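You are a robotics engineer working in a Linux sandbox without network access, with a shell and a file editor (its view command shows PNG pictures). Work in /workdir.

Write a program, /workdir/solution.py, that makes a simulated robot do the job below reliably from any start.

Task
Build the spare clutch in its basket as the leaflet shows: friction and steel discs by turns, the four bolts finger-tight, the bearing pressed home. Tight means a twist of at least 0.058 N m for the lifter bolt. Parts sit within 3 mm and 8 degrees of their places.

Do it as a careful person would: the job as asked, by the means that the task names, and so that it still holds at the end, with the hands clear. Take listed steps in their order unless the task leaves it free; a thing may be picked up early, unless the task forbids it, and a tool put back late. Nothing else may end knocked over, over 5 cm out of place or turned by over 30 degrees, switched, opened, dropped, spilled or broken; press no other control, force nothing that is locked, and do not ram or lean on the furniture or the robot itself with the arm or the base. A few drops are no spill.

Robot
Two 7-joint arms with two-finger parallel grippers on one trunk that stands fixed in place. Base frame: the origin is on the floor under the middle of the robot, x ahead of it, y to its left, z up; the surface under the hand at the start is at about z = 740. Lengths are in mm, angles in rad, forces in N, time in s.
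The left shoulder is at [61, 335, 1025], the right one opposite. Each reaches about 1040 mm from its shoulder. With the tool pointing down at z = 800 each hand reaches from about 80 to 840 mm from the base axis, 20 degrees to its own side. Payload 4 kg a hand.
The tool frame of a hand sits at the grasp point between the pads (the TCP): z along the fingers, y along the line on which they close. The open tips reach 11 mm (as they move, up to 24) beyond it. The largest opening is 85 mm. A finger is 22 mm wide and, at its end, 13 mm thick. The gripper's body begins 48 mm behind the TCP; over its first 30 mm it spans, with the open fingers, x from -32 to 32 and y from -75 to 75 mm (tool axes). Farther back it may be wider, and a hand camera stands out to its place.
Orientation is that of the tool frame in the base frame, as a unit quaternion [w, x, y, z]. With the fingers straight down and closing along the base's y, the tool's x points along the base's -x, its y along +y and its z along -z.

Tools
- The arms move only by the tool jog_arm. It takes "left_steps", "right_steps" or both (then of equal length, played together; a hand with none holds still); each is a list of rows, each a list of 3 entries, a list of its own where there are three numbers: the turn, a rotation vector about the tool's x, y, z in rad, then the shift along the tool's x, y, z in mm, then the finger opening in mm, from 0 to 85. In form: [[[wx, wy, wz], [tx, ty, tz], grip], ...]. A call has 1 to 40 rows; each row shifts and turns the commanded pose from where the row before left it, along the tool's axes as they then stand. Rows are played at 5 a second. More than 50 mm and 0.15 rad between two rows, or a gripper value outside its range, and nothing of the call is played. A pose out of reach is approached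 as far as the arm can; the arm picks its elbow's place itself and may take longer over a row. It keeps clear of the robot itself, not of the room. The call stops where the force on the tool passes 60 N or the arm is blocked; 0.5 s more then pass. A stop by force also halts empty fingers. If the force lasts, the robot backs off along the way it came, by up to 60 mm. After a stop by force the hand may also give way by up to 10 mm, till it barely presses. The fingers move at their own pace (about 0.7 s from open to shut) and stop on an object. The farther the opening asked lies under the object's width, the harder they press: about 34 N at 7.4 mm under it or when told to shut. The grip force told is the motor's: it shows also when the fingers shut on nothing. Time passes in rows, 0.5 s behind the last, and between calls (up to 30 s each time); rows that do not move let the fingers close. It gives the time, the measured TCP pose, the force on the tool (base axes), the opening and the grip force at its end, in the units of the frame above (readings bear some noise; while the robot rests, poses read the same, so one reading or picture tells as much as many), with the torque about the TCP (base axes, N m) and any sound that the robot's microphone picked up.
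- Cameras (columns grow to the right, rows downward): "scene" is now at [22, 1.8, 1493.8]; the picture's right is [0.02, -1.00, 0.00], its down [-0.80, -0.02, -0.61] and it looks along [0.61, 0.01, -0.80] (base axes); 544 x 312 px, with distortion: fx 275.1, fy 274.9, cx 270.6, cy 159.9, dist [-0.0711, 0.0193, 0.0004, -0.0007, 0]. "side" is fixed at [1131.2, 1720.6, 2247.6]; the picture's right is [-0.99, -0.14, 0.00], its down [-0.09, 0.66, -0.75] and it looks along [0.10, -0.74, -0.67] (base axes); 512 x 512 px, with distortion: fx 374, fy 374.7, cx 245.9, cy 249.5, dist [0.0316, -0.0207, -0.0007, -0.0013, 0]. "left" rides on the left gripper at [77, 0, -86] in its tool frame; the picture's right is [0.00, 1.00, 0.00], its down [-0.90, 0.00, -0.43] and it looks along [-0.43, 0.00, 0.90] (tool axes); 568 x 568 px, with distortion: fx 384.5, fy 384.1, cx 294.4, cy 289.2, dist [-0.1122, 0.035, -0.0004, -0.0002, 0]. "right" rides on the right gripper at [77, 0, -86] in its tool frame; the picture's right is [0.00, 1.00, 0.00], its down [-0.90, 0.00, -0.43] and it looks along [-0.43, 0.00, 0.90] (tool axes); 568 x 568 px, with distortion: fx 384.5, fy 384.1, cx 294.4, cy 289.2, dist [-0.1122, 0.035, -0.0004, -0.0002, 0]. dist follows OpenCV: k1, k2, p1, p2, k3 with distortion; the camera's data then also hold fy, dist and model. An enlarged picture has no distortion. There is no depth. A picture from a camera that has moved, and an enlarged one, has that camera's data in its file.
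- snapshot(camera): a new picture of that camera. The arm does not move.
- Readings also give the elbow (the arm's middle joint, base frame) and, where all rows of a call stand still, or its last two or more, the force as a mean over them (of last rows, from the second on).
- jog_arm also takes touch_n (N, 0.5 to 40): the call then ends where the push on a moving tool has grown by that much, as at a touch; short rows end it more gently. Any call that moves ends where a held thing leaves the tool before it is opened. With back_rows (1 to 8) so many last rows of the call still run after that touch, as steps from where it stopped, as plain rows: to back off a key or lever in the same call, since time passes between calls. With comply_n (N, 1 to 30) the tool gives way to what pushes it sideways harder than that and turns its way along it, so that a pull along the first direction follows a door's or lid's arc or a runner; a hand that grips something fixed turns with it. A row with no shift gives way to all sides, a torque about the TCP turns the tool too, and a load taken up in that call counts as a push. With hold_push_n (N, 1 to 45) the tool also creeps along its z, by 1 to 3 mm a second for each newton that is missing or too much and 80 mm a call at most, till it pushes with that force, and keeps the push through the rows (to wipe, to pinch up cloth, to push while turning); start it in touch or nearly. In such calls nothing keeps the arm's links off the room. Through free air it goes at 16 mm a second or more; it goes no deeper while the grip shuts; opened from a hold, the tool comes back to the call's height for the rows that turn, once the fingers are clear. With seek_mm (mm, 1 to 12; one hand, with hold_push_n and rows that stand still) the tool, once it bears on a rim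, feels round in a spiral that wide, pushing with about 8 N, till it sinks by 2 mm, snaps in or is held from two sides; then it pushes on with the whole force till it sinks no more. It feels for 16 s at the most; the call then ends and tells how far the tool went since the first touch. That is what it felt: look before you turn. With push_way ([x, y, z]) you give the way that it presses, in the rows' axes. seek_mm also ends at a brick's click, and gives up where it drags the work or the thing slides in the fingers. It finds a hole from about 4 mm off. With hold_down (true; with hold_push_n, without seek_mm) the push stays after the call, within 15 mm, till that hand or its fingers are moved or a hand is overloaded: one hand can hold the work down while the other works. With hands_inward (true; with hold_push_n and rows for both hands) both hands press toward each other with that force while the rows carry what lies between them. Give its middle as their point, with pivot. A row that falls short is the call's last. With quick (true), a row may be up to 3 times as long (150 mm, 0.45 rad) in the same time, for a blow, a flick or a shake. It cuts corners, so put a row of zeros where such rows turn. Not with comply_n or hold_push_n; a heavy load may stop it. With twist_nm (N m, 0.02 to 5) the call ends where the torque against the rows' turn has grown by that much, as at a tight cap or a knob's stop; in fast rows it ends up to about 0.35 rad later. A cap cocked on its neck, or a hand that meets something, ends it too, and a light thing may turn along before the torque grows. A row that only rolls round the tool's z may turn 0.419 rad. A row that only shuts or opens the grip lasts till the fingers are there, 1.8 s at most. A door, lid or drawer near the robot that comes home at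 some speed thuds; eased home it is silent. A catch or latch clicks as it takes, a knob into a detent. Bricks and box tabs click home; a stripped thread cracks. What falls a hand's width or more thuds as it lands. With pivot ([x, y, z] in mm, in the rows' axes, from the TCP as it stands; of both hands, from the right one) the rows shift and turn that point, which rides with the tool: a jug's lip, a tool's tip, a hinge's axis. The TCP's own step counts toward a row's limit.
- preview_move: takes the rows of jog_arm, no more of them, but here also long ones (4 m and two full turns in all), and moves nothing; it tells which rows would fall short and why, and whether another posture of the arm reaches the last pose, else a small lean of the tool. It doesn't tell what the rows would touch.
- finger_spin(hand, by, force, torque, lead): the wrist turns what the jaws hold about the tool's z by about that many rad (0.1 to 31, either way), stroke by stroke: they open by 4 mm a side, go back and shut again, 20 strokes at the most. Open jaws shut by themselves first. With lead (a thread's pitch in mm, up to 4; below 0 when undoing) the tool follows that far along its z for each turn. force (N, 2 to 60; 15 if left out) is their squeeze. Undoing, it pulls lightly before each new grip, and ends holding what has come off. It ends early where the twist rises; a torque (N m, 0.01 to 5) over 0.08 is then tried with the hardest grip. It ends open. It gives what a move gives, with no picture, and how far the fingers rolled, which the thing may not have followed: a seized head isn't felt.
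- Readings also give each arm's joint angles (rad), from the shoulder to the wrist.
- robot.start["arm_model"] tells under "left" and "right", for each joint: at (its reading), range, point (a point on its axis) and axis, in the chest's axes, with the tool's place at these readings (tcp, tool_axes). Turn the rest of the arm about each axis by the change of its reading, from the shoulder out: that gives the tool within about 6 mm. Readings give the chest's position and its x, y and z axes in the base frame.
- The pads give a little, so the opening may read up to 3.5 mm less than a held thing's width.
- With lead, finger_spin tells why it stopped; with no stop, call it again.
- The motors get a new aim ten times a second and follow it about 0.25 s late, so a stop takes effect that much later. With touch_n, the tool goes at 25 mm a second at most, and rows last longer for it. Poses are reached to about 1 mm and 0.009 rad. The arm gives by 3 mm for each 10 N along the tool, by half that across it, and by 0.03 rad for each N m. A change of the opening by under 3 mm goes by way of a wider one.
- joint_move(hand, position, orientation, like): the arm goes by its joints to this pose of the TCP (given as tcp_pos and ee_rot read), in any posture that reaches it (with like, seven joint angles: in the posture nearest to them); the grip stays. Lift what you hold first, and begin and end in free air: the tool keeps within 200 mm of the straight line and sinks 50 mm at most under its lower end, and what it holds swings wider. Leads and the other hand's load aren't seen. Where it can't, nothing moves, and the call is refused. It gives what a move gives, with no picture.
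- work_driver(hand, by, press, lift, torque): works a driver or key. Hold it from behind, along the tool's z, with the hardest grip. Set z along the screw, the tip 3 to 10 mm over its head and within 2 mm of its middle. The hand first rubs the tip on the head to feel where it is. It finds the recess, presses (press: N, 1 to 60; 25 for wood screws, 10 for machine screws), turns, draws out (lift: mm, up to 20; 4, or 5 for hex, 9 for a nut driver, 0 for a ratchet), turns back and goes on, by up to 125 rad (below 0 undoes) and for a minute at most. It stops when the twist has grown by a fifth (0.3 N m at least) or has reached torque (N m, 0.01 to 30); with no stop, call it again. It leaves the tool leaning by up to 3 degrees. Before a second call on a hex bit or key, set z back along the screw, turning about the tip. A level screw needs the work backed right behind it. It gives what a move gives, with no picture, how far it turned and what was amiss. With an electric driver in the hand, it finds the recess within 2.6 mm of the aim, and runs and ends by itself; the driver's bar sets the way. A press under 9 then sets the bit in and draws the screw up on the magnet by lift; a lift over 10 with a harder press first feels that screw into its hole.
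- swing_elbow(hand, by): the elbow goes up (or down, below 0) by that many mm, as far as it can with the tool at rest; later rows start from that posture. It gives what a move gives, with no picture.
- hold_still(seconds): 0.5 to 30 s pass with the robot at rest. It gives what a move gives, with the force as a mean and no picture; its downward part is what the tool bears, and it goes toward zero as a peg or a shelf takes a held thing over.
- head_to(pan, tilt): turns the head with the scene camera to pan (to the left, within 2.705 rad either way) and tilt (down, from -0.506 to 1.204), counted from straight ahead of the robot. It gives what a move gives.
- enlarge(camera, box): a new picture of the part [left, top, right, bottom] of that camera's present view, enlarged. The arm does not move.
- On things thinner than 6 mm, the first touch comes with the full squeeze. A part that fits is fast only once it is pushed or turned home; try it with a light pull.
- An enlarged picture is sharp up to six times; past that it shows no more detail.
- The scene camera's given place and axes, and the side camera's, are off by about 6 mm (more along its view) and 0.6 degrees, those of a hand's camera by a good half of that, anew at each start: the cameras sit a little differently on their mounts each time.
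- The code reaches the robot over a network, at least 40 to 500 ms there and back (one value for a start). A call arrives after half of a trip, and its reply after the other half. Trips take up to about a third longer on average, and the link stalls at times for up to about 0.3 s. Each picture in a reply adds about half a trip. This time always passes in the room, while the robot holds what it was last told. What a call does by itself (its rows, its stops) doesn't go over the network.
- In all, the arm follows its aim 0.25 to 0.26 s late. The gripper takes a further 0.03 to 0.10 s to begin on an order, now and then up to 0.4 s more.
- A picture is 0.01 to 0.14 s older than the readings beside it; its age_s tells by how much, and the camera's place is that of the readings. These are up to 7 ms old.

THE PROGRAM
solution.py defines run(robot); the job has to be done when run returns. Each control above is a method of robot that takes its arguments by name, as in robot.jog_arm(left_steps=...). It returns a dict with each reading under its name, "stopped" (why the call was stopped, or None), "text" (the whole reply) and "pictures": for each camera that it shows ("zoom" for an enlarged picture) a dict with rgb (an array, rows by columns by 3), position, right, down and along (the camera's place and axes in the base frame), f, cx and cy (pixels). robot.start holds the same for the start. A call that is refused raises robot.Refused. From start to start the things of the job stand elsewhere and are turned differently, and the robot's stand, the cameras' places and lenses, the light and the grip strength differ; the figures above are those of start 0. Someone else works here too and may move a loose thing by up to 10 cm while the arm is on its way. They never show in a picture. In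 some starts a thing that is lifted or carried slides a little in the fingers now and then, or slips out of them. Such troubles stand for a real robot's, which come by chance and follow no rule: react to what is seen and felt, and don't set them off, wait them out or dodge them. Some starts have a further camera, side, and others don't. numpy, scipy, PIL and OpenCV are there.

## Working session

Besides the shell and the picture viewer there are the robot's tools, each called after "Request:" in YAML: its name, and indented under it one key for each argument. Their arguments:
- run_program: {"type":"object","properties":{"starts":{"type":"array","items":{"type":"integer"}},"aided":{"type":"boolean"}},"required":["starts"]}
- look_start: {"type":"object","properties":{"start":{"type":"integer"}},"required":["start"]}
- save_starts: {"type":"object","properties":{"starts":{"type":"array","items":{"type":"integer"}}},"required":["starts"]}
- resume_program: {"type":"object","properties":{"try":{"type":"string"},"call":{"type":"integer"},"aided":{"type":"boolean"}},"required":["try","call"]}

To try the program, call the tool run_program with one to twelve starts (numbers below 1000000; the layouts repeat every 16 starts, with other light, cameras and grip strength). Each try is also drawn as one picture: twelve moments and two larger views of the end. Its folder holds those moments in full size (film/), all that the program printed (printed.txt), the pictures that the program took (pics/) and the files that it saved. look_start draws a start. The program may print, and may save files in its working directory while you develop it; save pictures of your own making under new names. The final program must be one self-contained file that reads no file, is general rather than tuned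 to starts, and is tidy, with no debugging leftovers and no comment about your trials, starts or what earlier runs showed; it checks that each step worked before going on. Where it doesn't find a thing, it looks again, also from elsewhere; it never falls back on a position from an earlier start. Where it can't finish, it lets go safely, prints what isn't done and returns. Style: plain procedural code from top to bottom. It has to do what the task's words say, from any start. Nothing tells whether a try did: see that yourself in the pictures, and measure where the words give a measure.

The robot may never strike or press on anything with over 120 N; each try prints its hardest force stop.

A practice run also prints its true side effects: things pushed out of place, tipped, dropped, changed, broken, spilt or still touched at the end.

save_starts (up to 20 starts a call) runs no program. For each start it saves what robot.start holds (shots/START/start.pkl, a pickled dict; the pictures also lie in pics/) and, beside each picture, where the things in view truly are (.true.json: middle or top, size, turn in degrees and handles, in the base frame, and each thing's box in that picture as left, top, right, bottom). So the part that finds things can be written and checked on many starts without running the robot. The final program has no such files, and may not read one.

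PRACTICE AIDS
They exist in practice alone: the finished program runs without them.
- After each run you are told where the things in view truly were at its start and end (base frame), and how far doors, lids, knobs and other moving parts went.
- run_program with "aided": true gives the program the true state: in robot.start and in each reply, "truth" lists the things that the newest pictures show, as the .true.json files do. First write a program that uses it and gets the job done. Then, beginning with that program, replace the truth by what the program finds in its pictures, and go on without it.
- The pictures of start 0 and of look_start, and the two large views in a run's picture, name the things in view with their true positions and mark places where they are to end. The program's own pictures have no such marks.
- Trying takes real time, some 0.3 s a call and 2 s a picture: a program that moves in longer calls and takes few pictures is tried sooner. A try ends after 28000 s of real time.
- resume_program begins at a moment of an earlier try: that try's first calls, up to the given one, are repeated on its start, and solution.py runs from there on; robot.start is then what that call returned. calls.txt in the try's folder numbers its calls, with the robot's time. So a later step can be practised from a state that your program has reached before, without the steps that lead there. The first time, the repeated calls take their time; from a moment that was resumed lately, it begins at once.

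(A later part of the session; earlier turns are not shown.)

View /workdir/out/m.png

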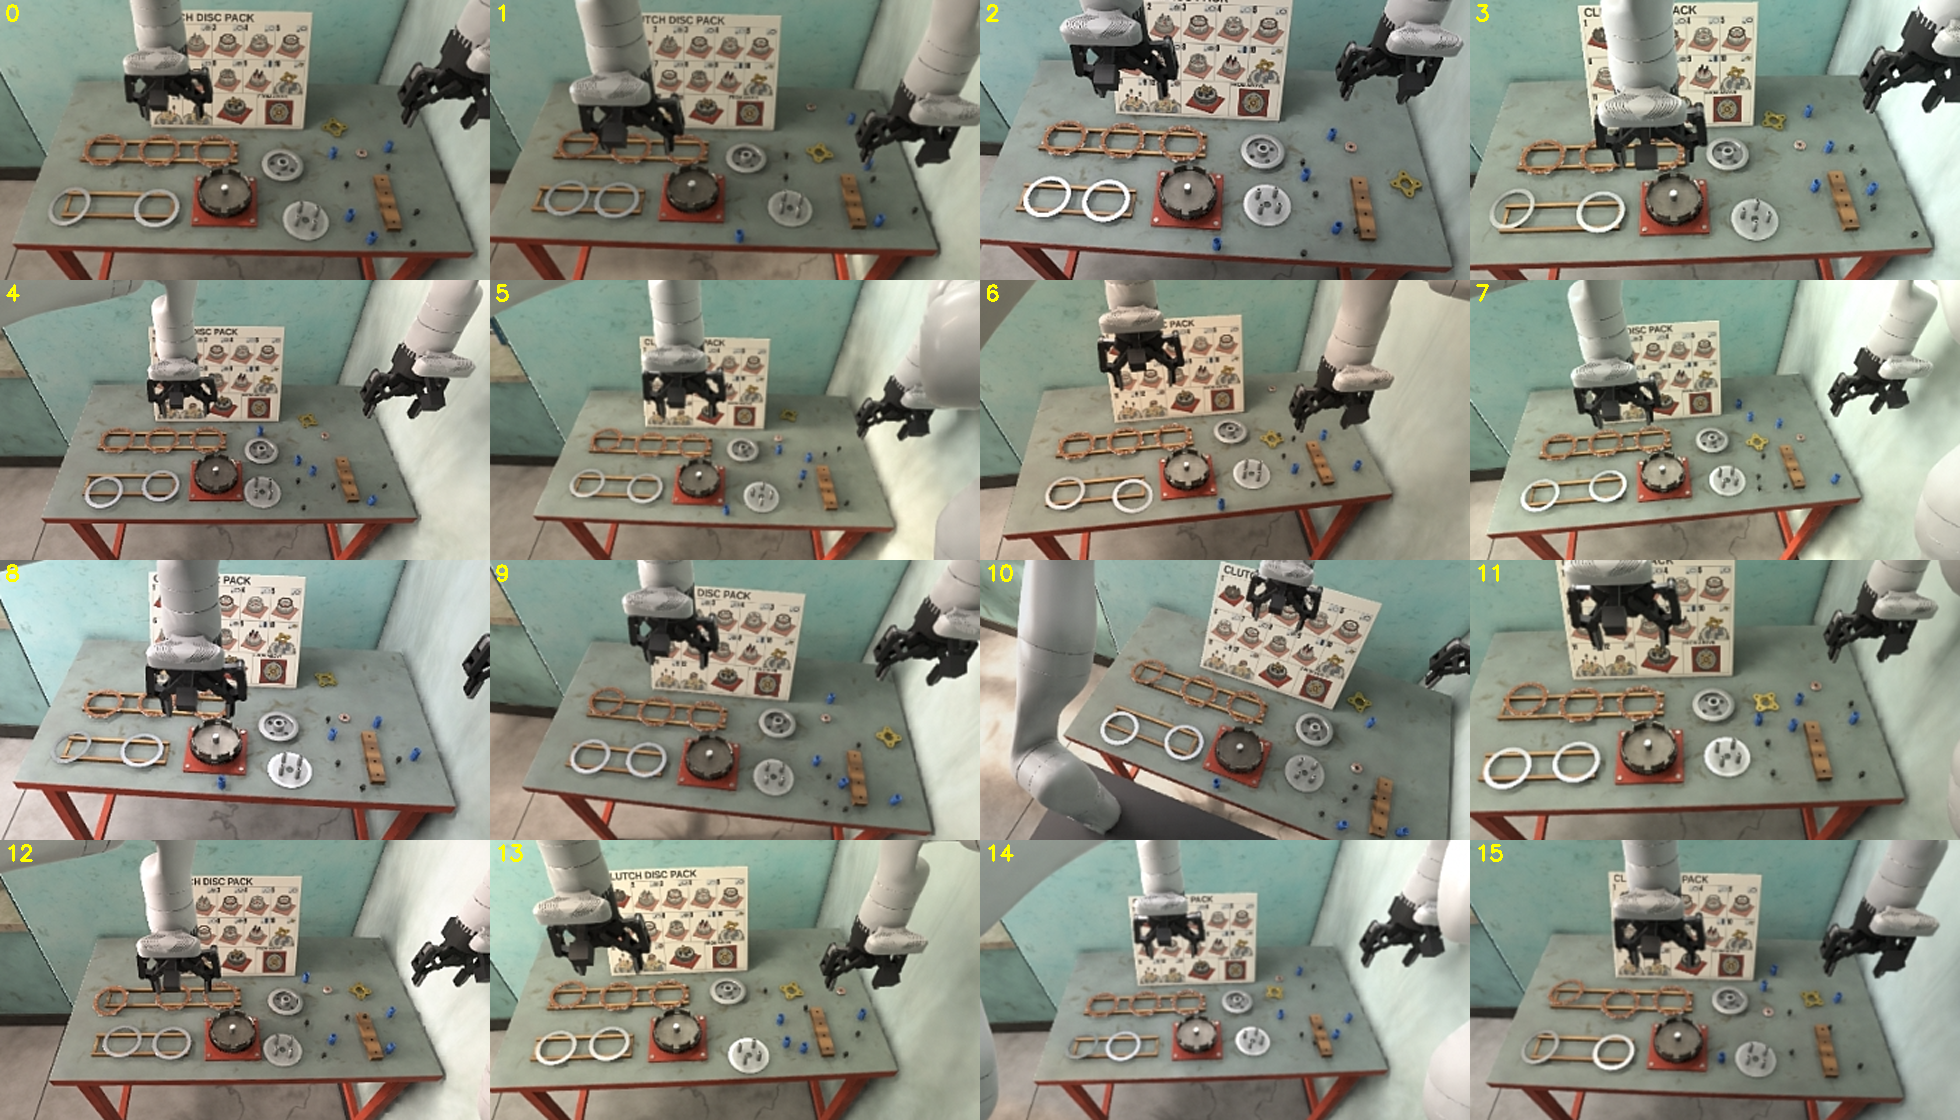

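```bash
cd /workdir; cat > tools/base.py <<'E'
import numpy as np, cv2, pickle, time
from scipy.spatial.transform import Rotation as Rot
S = {}
def quat2R(q): return Rot.from_quat([q[1],q[2],q[3],q[0]]).as_matrix()
def down(yaw):
    return Rot.from_euler('z',yaw).as_matrix() @ np.diag([-1.,1.,-1.])
def upd(r):
    S['r']=r
    return r
def pose(h):
    r=S['r']; return np.array(r[h+'_tcp_pos']), quat2R(r[h+'_ee_rot'])
def rows_to(p0,R0,p1,R1,g,step=45,astep=0.14):
    rv=Rot.from_matrix(R0.T@R1).as_rotvec()
    n=max(1,int(np.ceil(max(np.linalg.norm(p1-p0)/step,np.linalg.norm(rv)/astep))))
    rows=[];R=R0
    for i in range(n):
        rows.append([list(rv/n),list(R.T@(p1-p0)/n),g])
        R=R@Rot.from_rotvec(rv/n).as_matrix()
    return rows
def go(robot,h,p,R,g,step=45,**kw):
    p0,R0=pose(h)
    rows=rows_to(p0,R0,np.array(p,float),R,g,step)
    for i in range(0,len(rows),40):
        r=upd(robot.jog_arm(**{h+'_steps':rows[i:i+40]},**kw))
    print('go',h,np.round(p,1),'->',r[h+'_tcp_pos'],r[h+'_ee_rot'],'F',r[h+'_force'],'M',r[h+'_moment'],'w',r[h+'_grip_width'],r[h+'_grasp_force'],r['stopped'],list(r['pictures']),r['time_s'])
    return r
def save(name,pic):
    cv2.imwrite(name+'.png',pic['rgb'][:,:,::-1]); pickle.dump(pic,open(name+'.pkl','wb'))
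E
cat tools/base.py > solution.py; cat >> solution.py <<'E'
def run(robot):
    upd(robot.start)
    print(dir(robot))
    r=go(robot,'left',[480,380,1050],down(0),85)
    print(r['text'])
    r=robot.snapshot(camera='scene'); save('scene',r['pictures']['scene']); print(r['text'])
    r=robot.enlarge(camera='scene',box=[205,30,345,128]); print(r['text']); save('leaf_scene',r['pictures']['zoom'])
    # camera looks at the leaflet
    R=down(0)@Rot.from_euler('y',-0.75).as_matrix()
    print(R)
    r=go(robot,'left',[600,60,960],R,85)
    r=robot.snapshot(camera='left'); save('leaf_left',r['pictures']['left'])
    for i,b in enumerate([[0,0,284,284],[284,0,568,284],[142,100,426,384]]):
        r=robot.enlarge(camera='left',box=b); save('leaf_z%d'%i,r['pictures']['zoom']); print(r['text'], r['pictures']['zoom']['rgb'].shape)
E
```

```text
(no output)
```

Request:
run_program:
  starts: [0]

```text
start 0: the program ran to its end; ended at 10 s after 8 calls; force stops 0; side effects: none; picture: runs/003_start0/film.png
truly, at the start (base frame, mm): four-post plate middle [485.0, -167.0, 760.0], turned -17.0 degrees; friction disc middle [685.0, 340.0, 753.0], turned -68.0 degrees; plain steel disc middle [509.0, 388.0, 749.0], turned -80.0 degrees; friction disc middle [685.0, 195.0, 753.0], turned -62.0 degrees; plain steel disc middle [506.0, 178.0, 753.0], turned -91.0 degrees; friction disc middle [685.0, 50.0, 753.0], turned -56.0 degrees; clutch centre middle [643.0, -123.0, 752.0], turned 21.0 degrees; lifter plate middle [786.0, -278.0, 744.0], turned -130.0 degrees; clutch spring middle [492.0, -268.0, 756.0], turned -57.0 degrees; clutch spring middle [682.0, -256.0, 756.0], turned 116.0 degrees; clutch spring middle [434.0, -307.0, 756.0], turned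 55.0 degrees; clutch spring middle [707.0, -407.0, 756.0], turned 109.0 degrees; lifter bolt middle [424.0, -397.0, 751.0], turned 94.0 degrees; lifter bolt middle [506.0, -428.0, 751.0], turned 153.0 degrees; lifter bolt middle [640.0, -391.0, 751.0], turned 147.0 degrees; lifter bolt middle [582.0, -275.0, 751.0], turned 125.0 degrees
truly, at the end (base frame, mm): four-post plate middle [485.0, -167.0, 760.0], turned -17.0 degrees; friction disc middle [685.0, 340.0, 753.0], turned -68.0 degrees; plain steel disc middle [509.0, 388.0, 749.0], turned -80.0 degrees; friction disc middle [685.0, 195.0, 753.0], turned -62.0 degrees; plain steel disc middle [506.0, 178.0, 753.0], turned -91.0 degrees; friction disc middle [685.0, 50.0, 753.0], turned -56.0 degrees; clutch centre middle [643.0, -123.0, 752.0], turned 21.0 degrees; lifter plate middle [786.0, -278.0, 744.0], turned -130.0 degrees; clutch spring middle [492.0, -268.0, 756.0], turned -57.0 degrees; clutch spring middle [682.0, -256.0, 756.0], turned 116.0 degrees; clutch spring middle [434.0, -307.0, 756.0], turned 55.0 degrees; clutch spring middle [707.0, -407.0, 756.0], turned 109.0 degrees; lifter bolt middle [424.0, -397.0, 751.0], turned 94.0 degrees; lifter bolt middle [506.0, -428.0, 751.0], turned 153.0 degrees; lifter bolt middle [640.0, -391.0, 751.0], turned 147.0 degrees; lifter bolt middle [582.0, -275.0, 751.0], turned 125.0 degrees
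['Refused', '__class__', '__delattr__', '__dict__', '__dir__', '__doc__', '__eq__', '__firstlineno__', '__format__', '__ge__', '__getattr__', '__getattribute__', '__getstate__', '__gt__', '__hash__', '__init__', '__init_subclass__', '__le__', '__lt__', '__module__', '__ne__', '__new__', '__reduce__', '__reduce_ex__', '__repr__', '__setattr__', '__sizeof__', '__static_attributes__', '__str__', '__subclasshook__', '__weakref__', '_answer', '_n', 'start']
go left [ 480  380 1050] -> [481.4, 379.3, 1050.0] [0.0, 0.0, 1.0, 0.0] F [0.0, 0.9, 0.5] M [-0.01, -0.03, -0.03] w 85.1 0.1 None [] 2.9
time_s: 2.9
left_tcp_pos: [481.4, 379.3, 1050.0]
left_ee_rot: [0.0, 0.0, 1.0, 0.0]
left_force: [0.0, 0.9, 0.5]
left_moment: [-0.01, -0.03, -0.03]
left_grip_width: 85.1
left_grasp_force: 0.1
left_joint angles: [-0.56, 0.347, -0.625, 1.494, 0.204, 1.367, 3.065]
left_elbow: [175.2, 412.8, 1421.5]
right_tcp_pos: [446.8, -309.2, 1100.4]
right_ee_rot: [0.0, 0.0, 1.0, 0.0]
right_force: [-0.7, -0.2, -0.1]
right_moment: [0.0, -0.02, 0.02]
right_grip_width: 85.0
right_grasp_force: 0.1
right_joint angles: [-0.744, 0.354, -1.134, 1.461, 0.321, 1.527, 2.761]
right_elbow: [157.7, -431.9, 1421.1]
left joints allow a turn about the tool's z of: [0.0, -6.283]
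chest position: [0.1, 0.1, 1024.8]
chest axes: [[1.0, 0.0, 0.0], [0.0, 1.0, 0.0], [0.0, 0.0, 1.0]]
head pan, tilt: [0.023, 0.92]
taken
3.11 times; it has an f, cx and cy of its own
[[-0.73168887  0.          0.68163876]
 [ 0.          1.          0.        ]
 [-0.68163876  0.         -0.73168887]]
go left [600  60 960] -> [600.6, 61.4, 959.9] [0.366, 0.001, 0.93, -0.001] F [0.0, 0.2, 0.5] M [0.03, 0.02, -0.03] w 85.1 0.0 None [] 7.7
1.82 times; it has an f, cx and cy of its own (568, 568, 3)
1.82 times; it has an f, cx and cy of its own (568, 568, 3)
1.92 times; it has an f, cx and cy of its own (568, 568, 3)
```

```bash
cd /workdir; ls -R runs/003_start0; cat runs/003_start0/calls.txt; ls
```

```text
runs/003_start0:
calls.txt
film
film.png
leaf_left.pkl
leaf_left.png
leaf_scene.pkl
leaf_scene.png
leaf_z0.pkl
leaf_z0.png
leaf_z1.pkl
leaf_z1.png
leaf_z2.pkl
leaf_z2.png
pics
printed.txt
scene.pkl
scene.png
solution.py

runs/003_start0/film:
00_0s.png
01_0s.png
02_3s.png
03_3s.png
04_3s.png
05_3s.png
06_9s.png
07_9s.png
08_9s.png
09_9s.png
10_10s.png
11_10s.png

runs/003_start0/pics:
000_left.json
000_left.png
000_right.json
000_right.png
000_scene.json
000_scene.png
000_side.json
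000_side.png
002_scene.json
002_scene.png
003_zoom.json
003_zoom.png
005_left.json
005_left.png
006_zoom.json
006_zoom.png
008_zoom.json
008_zoom.png
009_zoom.json
009_zoom.png
1 2.9 s jog_arm
2 3.3 s snapshot
3 3.8 s enlarge
4 7.7 s jog_arm
5 8.1 s snapshot
6 8.7 s enlarge
7 9.2 s enlarge
8 9.8 s enlarge
out
pics
runs
shots
solution.py
start0
tools
```

View /workdir/runs/003_start0/leaf_scene.png

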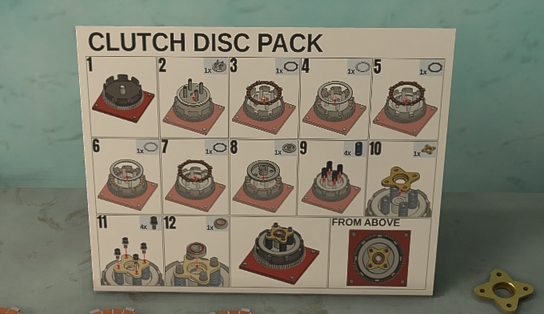

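View /workdir/runs/003_start0/leaf_left.png

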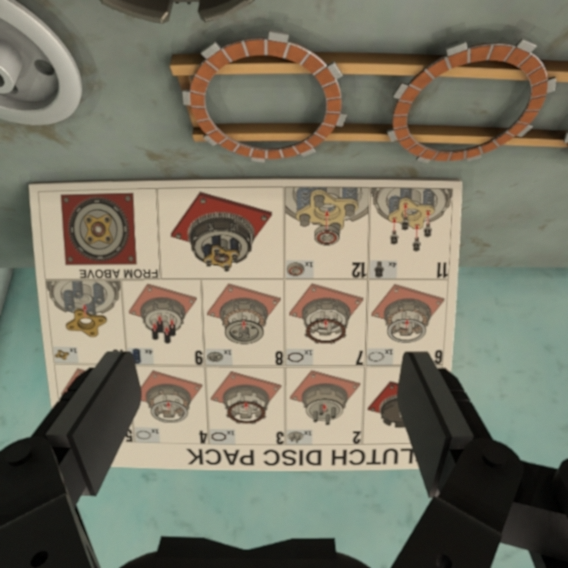

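View /workdir/runs/003_start0/film.png

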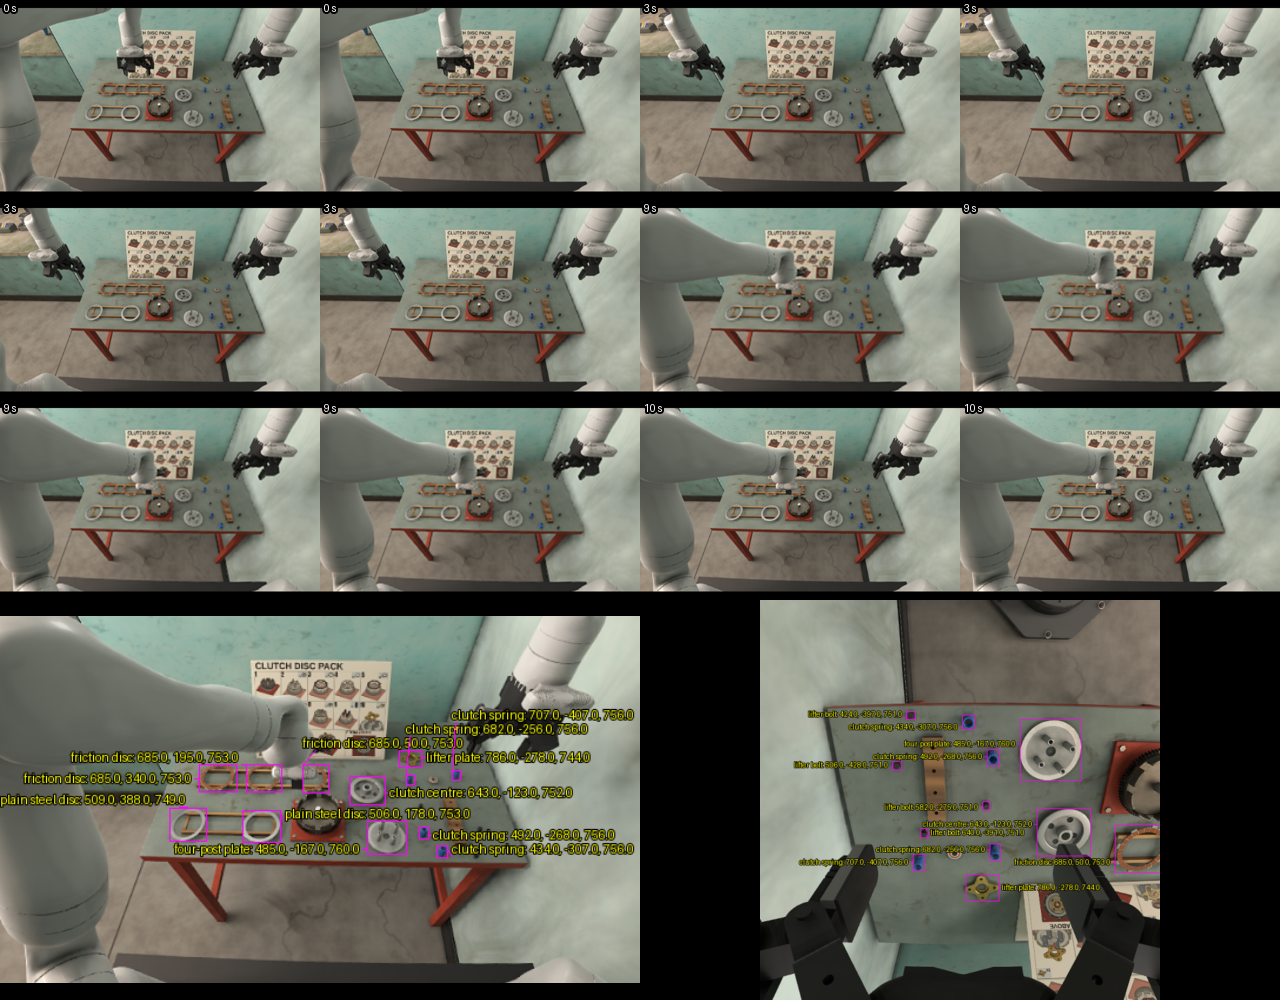

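```bash
cd /workdir; cat >> tools/base.py <<'E'
def proj(pic,P):
    P=np.atleast_2d(np.asarray(P,float))-pic['position']
    x=P@pic['right'];y=P@pic['down'];z=P@pic['along']
    x,y=x/z,y/z
    d=pic.get('dist')
    if d is not None:
        r2=x*x+y*y; k=1+d[0]*r2+d[1]*r2*r2+d[4]*r2**3
        x,y=x*k+2*d[2]*x*y+d[3]*(r2+2*x*x), y*k+d[2]*(r2+2*y*y)+2*d[3]*x*y
    return np.stack([pic['f']*x+pic['cx'],pic.get('fy',pic['f'])*y+pic['cy']],-1)
def camtop(P,h,yaw=0.):
    "tool pose whose camera looks straight down on P from h"
    R=down(yaw)@Rot.from_euler('y',0.4445).as_matrix()
    return np.array(P)+[0,0,h]-R@np.array([77,0,-86.]),R
def zoom(robot,cam,pic,P,rad,name):
    c=proj(pic,P)[0]; d=(np.array(P)-pic['position'])@pic['along']; s=rad*pic['f']/d
    b=[int(max(0,c[0]-s)),int(max(0,c[1]-s)),int(min(568,c[0]+s)),int(min(568,c[1]+s))]
    r=robot.enlarge(camera=cam,box=b); save(name,r['pictures']['zoom']); print(name,b,r['text'])
    return r['pictures']['zoom']
E
cat tools/base.py > solution.py; cat >> solution.py <<'E'
def look(robot,h,P,hh,rad,name,tilt=0.4445,yaw=0.):
    R=down(yaw)@Rot.from_euler('y',tilt).as_matrix()
    a=R@np.array([-0.43,0,0.903])
    p=np.array(P)-a*hh-R@np.array([77,0,-86.])
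    go(robot,h,p,R,85)
    pic=robot.snapshot(camera=h)['pictures'][h]; save(name+'_full',pic)
    zoom(robot,h,pic,P,rad,name)
    return pic
def run(robot):
    upd(robot.start)
    R=down(0)@Rot.from_euler('y',-0.75).as_matrix()
    r=go(robot,'left',[600,60,960],R,85)
    for i,b in enumerate([[280,180,460,360],[130,180,310,360],[30,180,210,360],[150,300,330,480],[270,300,450,480]]):
        r=robot.enlarge(camera='left',box=b); save('leaf_z%d'%i,r['pictures']['zoom'])
    look(robot,'left',[545,20,770],230,95,'basket_top')
    look(robot,'left',[545,20,770],230,95,'basket_obl',tilt=-0.4)
    look(robot,'left',[685,195,753],220,70,'fric_top')
    look(robot,'left',[506,178,753],220,70,'steel_top')
    look(robot,'left',[506,178,753],220,100,'steel_obl',tilt=-0.5)
    go(robot,'left',[480,330,1000],down(0),85)
    look(robot,'right',[485,-167,760],220,60,'post_top')
    look(robot,'right',[485,-167,760],220,60,'post_obl',tilt=-0.5)
    look(robot,'right',[643,-123,752],220,60,'centre_top')
    look(robot,'right',[643,-123,752],220,60,'centre_obl',tilt=-0.5)
    look(robot,'right',[786,-278,744],200,35,'lifter_top')
    look(robot,'right',[786,-278,744],200,35,'lifter_obl',tilt=-0.5)
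    pic=look(robot,'right',[690,-330,744],200,35,'bear_obl',tilt=-0.5)
    zoom(robot,'right',pic,[682,-256,756],25,'spring_obl')
    zoom(robot,'right',pic,[640,-391,751],25,'bolt_obl')
    pic=look(robot,'right',[690,-330,744],200,35,'bear_top')
    zoom(robot,'right',pic,[682,-256,756],25,'spring_top')
    zoom(robot,'right',pic,[640,-391,751],25,'bolt_top')
E
cat > tools/tile.py <<'E'
import sys, cv2, numpy as np
out=sys.argv[1]; cols=int(sys.argv[2]); sz=int(sys.argv[3]); fs=sys.argv[4:]
ims=[]
for f in fs:
    im=cv2.imread(f); k=sz/max(im.shape[:2]); im=cv2.resize(im,None,fx=k,fy=k,interpolation=cv2.INTER_AREA if k<1 else cv2.INTER_CUBIC)
    c=np.zeros((sz,sz,3),np.uint8); c[:im.shape[0],:im.shape[1]]=im[:sz,:sz]
    cv2.putText(c,'/'.join(f.split('/')[-2:])[-40:-4],(3,12),0,0.4,(0,255,255),1); ims.append(c)
while len(ims)%cols: ims.append(np.zeros_like(ims[0]))
cv2.imwrite(out,np.vstack([np.hstack(ims[i:i+cols]) for i in range(0,len(ims),cols)]))
E
```

```text
(no output)
```

Request:
run_program:
  starts: [0]

```text
start 0: the program ran to its end; ended at 64 s after 50 calls; force stops 0; side effects: none; picture: runs/004_start0/film.png
truly, at the start (base frame, mm): four-post plate middle [485.0, -167.0, 760.0], turned -17.0 degrees; friction disc middle [685.0, 340.0, 753.0], turned -68.0 degrees; plain steel disc middle [509.0, 388.0, 749.0], turned -80.0 degrees; friction disc middle [685.0, 195.0, 753.0], turned -62.0 degrees; plain steel disc middle [506.0, 178.0, 753.0], turned -91.0 degrees; friction disc middle [685.0, 50.0, 753.0], turned -56.0 degrees; clutch centre middle [643.0, -123.0, 752.0], turned 21.0 degrees; lifter plate middle [786.0, -278.0, 744.0], turned -130.0 degrees; clutch spring middle [492.0, -268.0, 756.0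], turned -57.0 degrees; clutch spring middle [682.0, -256.0, 756.0], turned 116.0 degrees; clutch spring middle [434.0, -307.0, 756.0], turned 55.0 degrees; clutch spring middle [707.0, -407.0, 756.0], turned 109.0 degrees; lifter bolt middle [424.0, -397.0, 751.0], turned 94.0 degrees; lifter bolt middle [506.0, -428.0, 751.0], turned 153.0 degrees; lifter bolt middle [640.0, -391.0, 751.0], turned 147.0 degrees; lifter bolt middle [582.0, -275.0, 751.0], turned 125.0 degrees
truly, at the end (base frame, mm): four-post plate middle [485.0, -167.0, 760.0], turned -17.0 degrees; friction disc middle [685.0, 340.0, 753.0], turned -68.0 degrees; plain steel disc middle [509.0, 388.0, 749.0], turned -80.0 degrees; friction disc middle [685.0, 195.0, 753.0], turned -62.0 degrees; plain steel disc middle [506.0, 178.0, 753.0], turned -91.0 degrees; friction disc middle [685.0, 50.0, 753.0], turned -56.0 degrees; clutch centre middle [643.0, -123.0, 752.0], turned 21.0 degrees; lifter plate middle [786.0, -278.0, 744.0], turned -130.0 degrees; clutch spring middle [492.0, -268.0, 756.0], turned -57.0 degrees; clutch spring middle [682.0, -256.0, 756.0], turned 116.0 degrees; clutch spring middle [434.0, -307.0, 756.0], turned 55.0 degrees; clutch spring middle [707.0, -407.0, 756.0], turned 109.0 degrees; lifter bolt middle [640.0, -391.0, 751.0], turned 147.0 degrees; lifter bolt middle [582.0, -275.0, 751.0], turned 125.0 degrees; orange ball bearing middle [692.0, -335.0, 744.0], turned 106.0 degrees; clutch leaflet middle [874.0, 20.0, 873.0], turned -90.0 degrees
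.1 0.1 None [] 25.1
steel_obl [122, 114, 473, 465] 1.54 times; it has an f, cx and cy of its own
go left [ 480  330 1000] -> [481.1, 334.3, 998.8] [0.0, 0.0, 1.0, -0.006] F [0.0, 0.1, -0.2] M [-0.04, 0.01, -0.01] w 85.1 0.1 None [] 29.8
go right [ 517.6 -167.   869.3] -> [517.1, -167.2, 870.8] [-0.221, -0.001, 0.975, -0.003] F [0.0, 0.3, -0.1] M [0.01, 0.04, 0.0] w 85.0 0.0 None [] 32.1
post_top [192, 185, 401, 394] 2.67 times; it has an f, cx and cy of its own
go right [ 415.5 -167.   850.4] -> [416.2, -166.5, 848.6] [0.248, 0.003, 0.969, 0.001] F [-0.6, 0.0, 0.8] M [-0.03, -0.03, 0.02] w 85.0 0.0 None [] 36.2
post_obl [188, 186, 399, 397] 2.64 times; it has an f, cx and cy of its own
go right [ 675.6 -123.   861.3] -> [649.8, -127.7, 860.0] [-0.172, -0.001, 0.985, 0.0] F [0.3, 0.6, -0.9] M [0.0, 0.0, 0.02] w 85.0 0.1 None [] 42.1
centre_top [195, 209, 408, 422] 2.61 times; it has an f, cx and cy of its own
go right [ 573.5 -123.   842.4] -> [572.3, -123.6, 844.0] [0.246, 0.0, 0.969, 0.002] F [0.4, 0.0, -1.2] M [0.01, -0.03, 0.02] w 85.0 0.0 None [] 46.2
centre_obl [190, 186, 398, 394] 2.68 times; it has an f, cx and cy of its own
go right [ 818.6 -278.   833.3] -> [735.4, -227.8, 835.0] [-0.064, 0.002, 0.998, -0.001] F [-0.4, 0.8, -0.6] M [-0.03, -0.02, 0.0] w 85.0 0.1 None [] 50.5
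lifter_top [143, 318, 269, 444] 4.31 times; it has an f, cx and cy of its own
go right [ 732.7 -278.   822.7] -> [734.0, -277.0, 823.7] [0.25, -0.001, 0.968, 0.001] F [0.5, -0.8, 1.2] M [-0.01, -0.01, -0.01] w 85.0 0.2 None [] 54.8
lifter_obl [225, 218, 360, 353] 4.17 times; it has an f, cx and cy of its own
go right [ 636.7 -330.   822.7] -> [636.6, -328.5, 823.9] [0.247, -0.001, 0.969, -0.001] F [0.1, 0.8, 0.1] M [0.03, 0.01, 0.05] w 85.0 0.0 None [] 57.3
bear_obl [224, 222, 358, 356] 4.20 times; it has an f, cx and cy of its own
spring_obl [389, 248, 491, 350] 5.27 times; it has an f, cx and cy of its own
bolt_obl [82, 170, 205, 293] 4.31 times; it has an f, cx and cy of its own
go right [ 722.6 -330.   833.3] -> [649.4, -323.7, 840.0] [0.222, -0.009, 0.975, -0.009] F [0.2, 0.2, 0.9] M [-0.01, 0.03, 0.0] w 85.0 0.1 stopped in row 2 (right hand): the arm was blocked (upper arm on something outside); the commanded pose is now the measured one [] 61.6
bear_top [219, 191, 352, 324] 4.22 times; it has an f, cx and cy of its own
spring_top [382, 217, 484, 319] 5.29 times; it has an f, cx and cy of its own
bolt_top [81, 125, 201, 246] 4.35 times; it has an f, cx and cy of its own
```

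```bash
cd /workdir; R=runs/004_start0; head -20 $R/printed.txt; python3 - <<'E'
import cv2
for i in range(5):
    im=cv2.imread(f'/workdir/runs/004_start0/leaf_z{i}.png'); cv2.imwrite(f'/workdir/out/lz{i}.png',im[::-1,::-1])
E
python3 tools/tile.py out/a.png 3 568 out/lz{4,3,0,1,2}.png; python3 tools/tile.py out/b.png 3 568 $R/{basket_top,basket_obl,fric_top,steel_top,steel_obl,post_top}.png;  python3 tools/tile.py out/c.png 3 568 $R/{post_obl,centre_top,centre_obl,lifter_top,lifter_obl,bear_obl}.png; python3 tools/tile.py out/d.png 3 400 $R/{bear_top,spring_top,spring_obl,bolt_top,bolt_obl,bear_top_full}.png
```

```text
go left [600  60 960] -> [600.0, 59.5, 959.1] [0.366, 0.001, 0.931, 0.001] F [-0.2, -0.6, -0.7] M [0.0, 0.01, 0.03] w 85.1 0.0 None [] 2.4
go left [577.6  20.  889.3] -> [577.3, 21.3, 889.5] [-0.218, 0.001, 0.976, -0.005] F [0.7, 0.3, -0.2] M [-0.02, 0.0, 0.02] w 85.1 0.0 None [] 8.5
basket_top [136, 129, 454, 447] 1.72 times; it has an f, cx and cy of its own
go left [477.4  20.  873.6] -> [478.0, 18.8, 874.5] [0.196, 0.0, 0.981, 0.003] F [0.0, -0.2, -0.5] M [0.01, 0.0, 0.06] w 85.1 0.1 None [] 12.3
basket_obl [139, 130, 456, 447] 1.72 times; it has an f, cx and cy of its own
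go left [717.6 195.  862.3] -> [674.0, 161.7, 864.0] [-0.143, 0.0, 0.99, 0.001] F [0.0, -0.2, 0.5] M [0.0, 0.02, -0.02] w 85.1 0.0 None [] 16.7
fric_top [232, 211, 474, 454] 2.24 times; it has an f, cx and cy of its own
go left [538.6 178.  862.3] -> [536.0, 179.4, 863.7] [-0.221, 0.0, 0.975, 0.002] F [-0.5, -0.2, -0.4] M [0.0, 0.03, 0.01] w 85.1 0.1 None [] 20.8
steel_top [170, 171, 414, 414] 2.27 times; it has an f, cx and cy of its own
go left [436.5 178.  843.4] -> [436.5, 176.5, 843.0] [0.248, 0.0, 0.969, 0.0] F [0.7, 0.1, 0.0] M [0.0, 0.0, 0.0] w 85.1 0.1 None [] 25.1
steel_obl [122, 114, 473, 465] 1.54 times; it has an f, cx and cy of its own
go left [ 480  330 1000] -> [481.1, 334.3, 998.8] [0.0, 0.0, 1.0, -0.006] F [0.0, 0.1, -0.2] M [-0.04, 0.01, -0.01] w 85.1 0.1 None [] 29.8
go right [ 517.6 -167.   869.3] -> [517.1, -167.2, 870.8] [-0.221, -0.001, 0.975, -0.003] F [0.0, 0.3, -0.1] M [0.01, 0.04, 0.0] w 85.0 0.0 None [] 32.1
post_top [192, 185, 401, 394] 2.67 times; it has an f, cx and cy of its own
go right [ 415.5 -167.   850.4] -> [416.2, -166.5, 848.6] [0.248, 0.003, 0.969, 0.001] F [-0.6, 0.0, 0.8] M [-0.03, -0.03, 0.02] w 85.0 0.0 None [] 36.2
post_obl [188, 186, 399, 397] 2.64 times; it has an f, cx and cy of its own
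go right [ 675.6 -123.   861.3] -> [649.8, -127.7, 860.0] [-0.172, -0.001, 0.985, 0.0] F [0.3, 0.6, -0.9] M [0.0, 0.0, 0.02] w 85.0 0.1 None [] 42.1
centre_top [195, 209, 408, 422] 2.61 times; it has an f, cx and cy of its own
go right [ 573.5 -123.   842.4] -> [572.3, -123.6, 844.0] [0.246, 0.0, 0.969, 0.002] F [0.4, 0.0, -1.2] M [0.01, -0.03, 0.02] w 85.0 0.0 None [] 46.2
centre_obl [190, 186, 398, 394] 2.68 times; it has an f, cx and cy of its own
```

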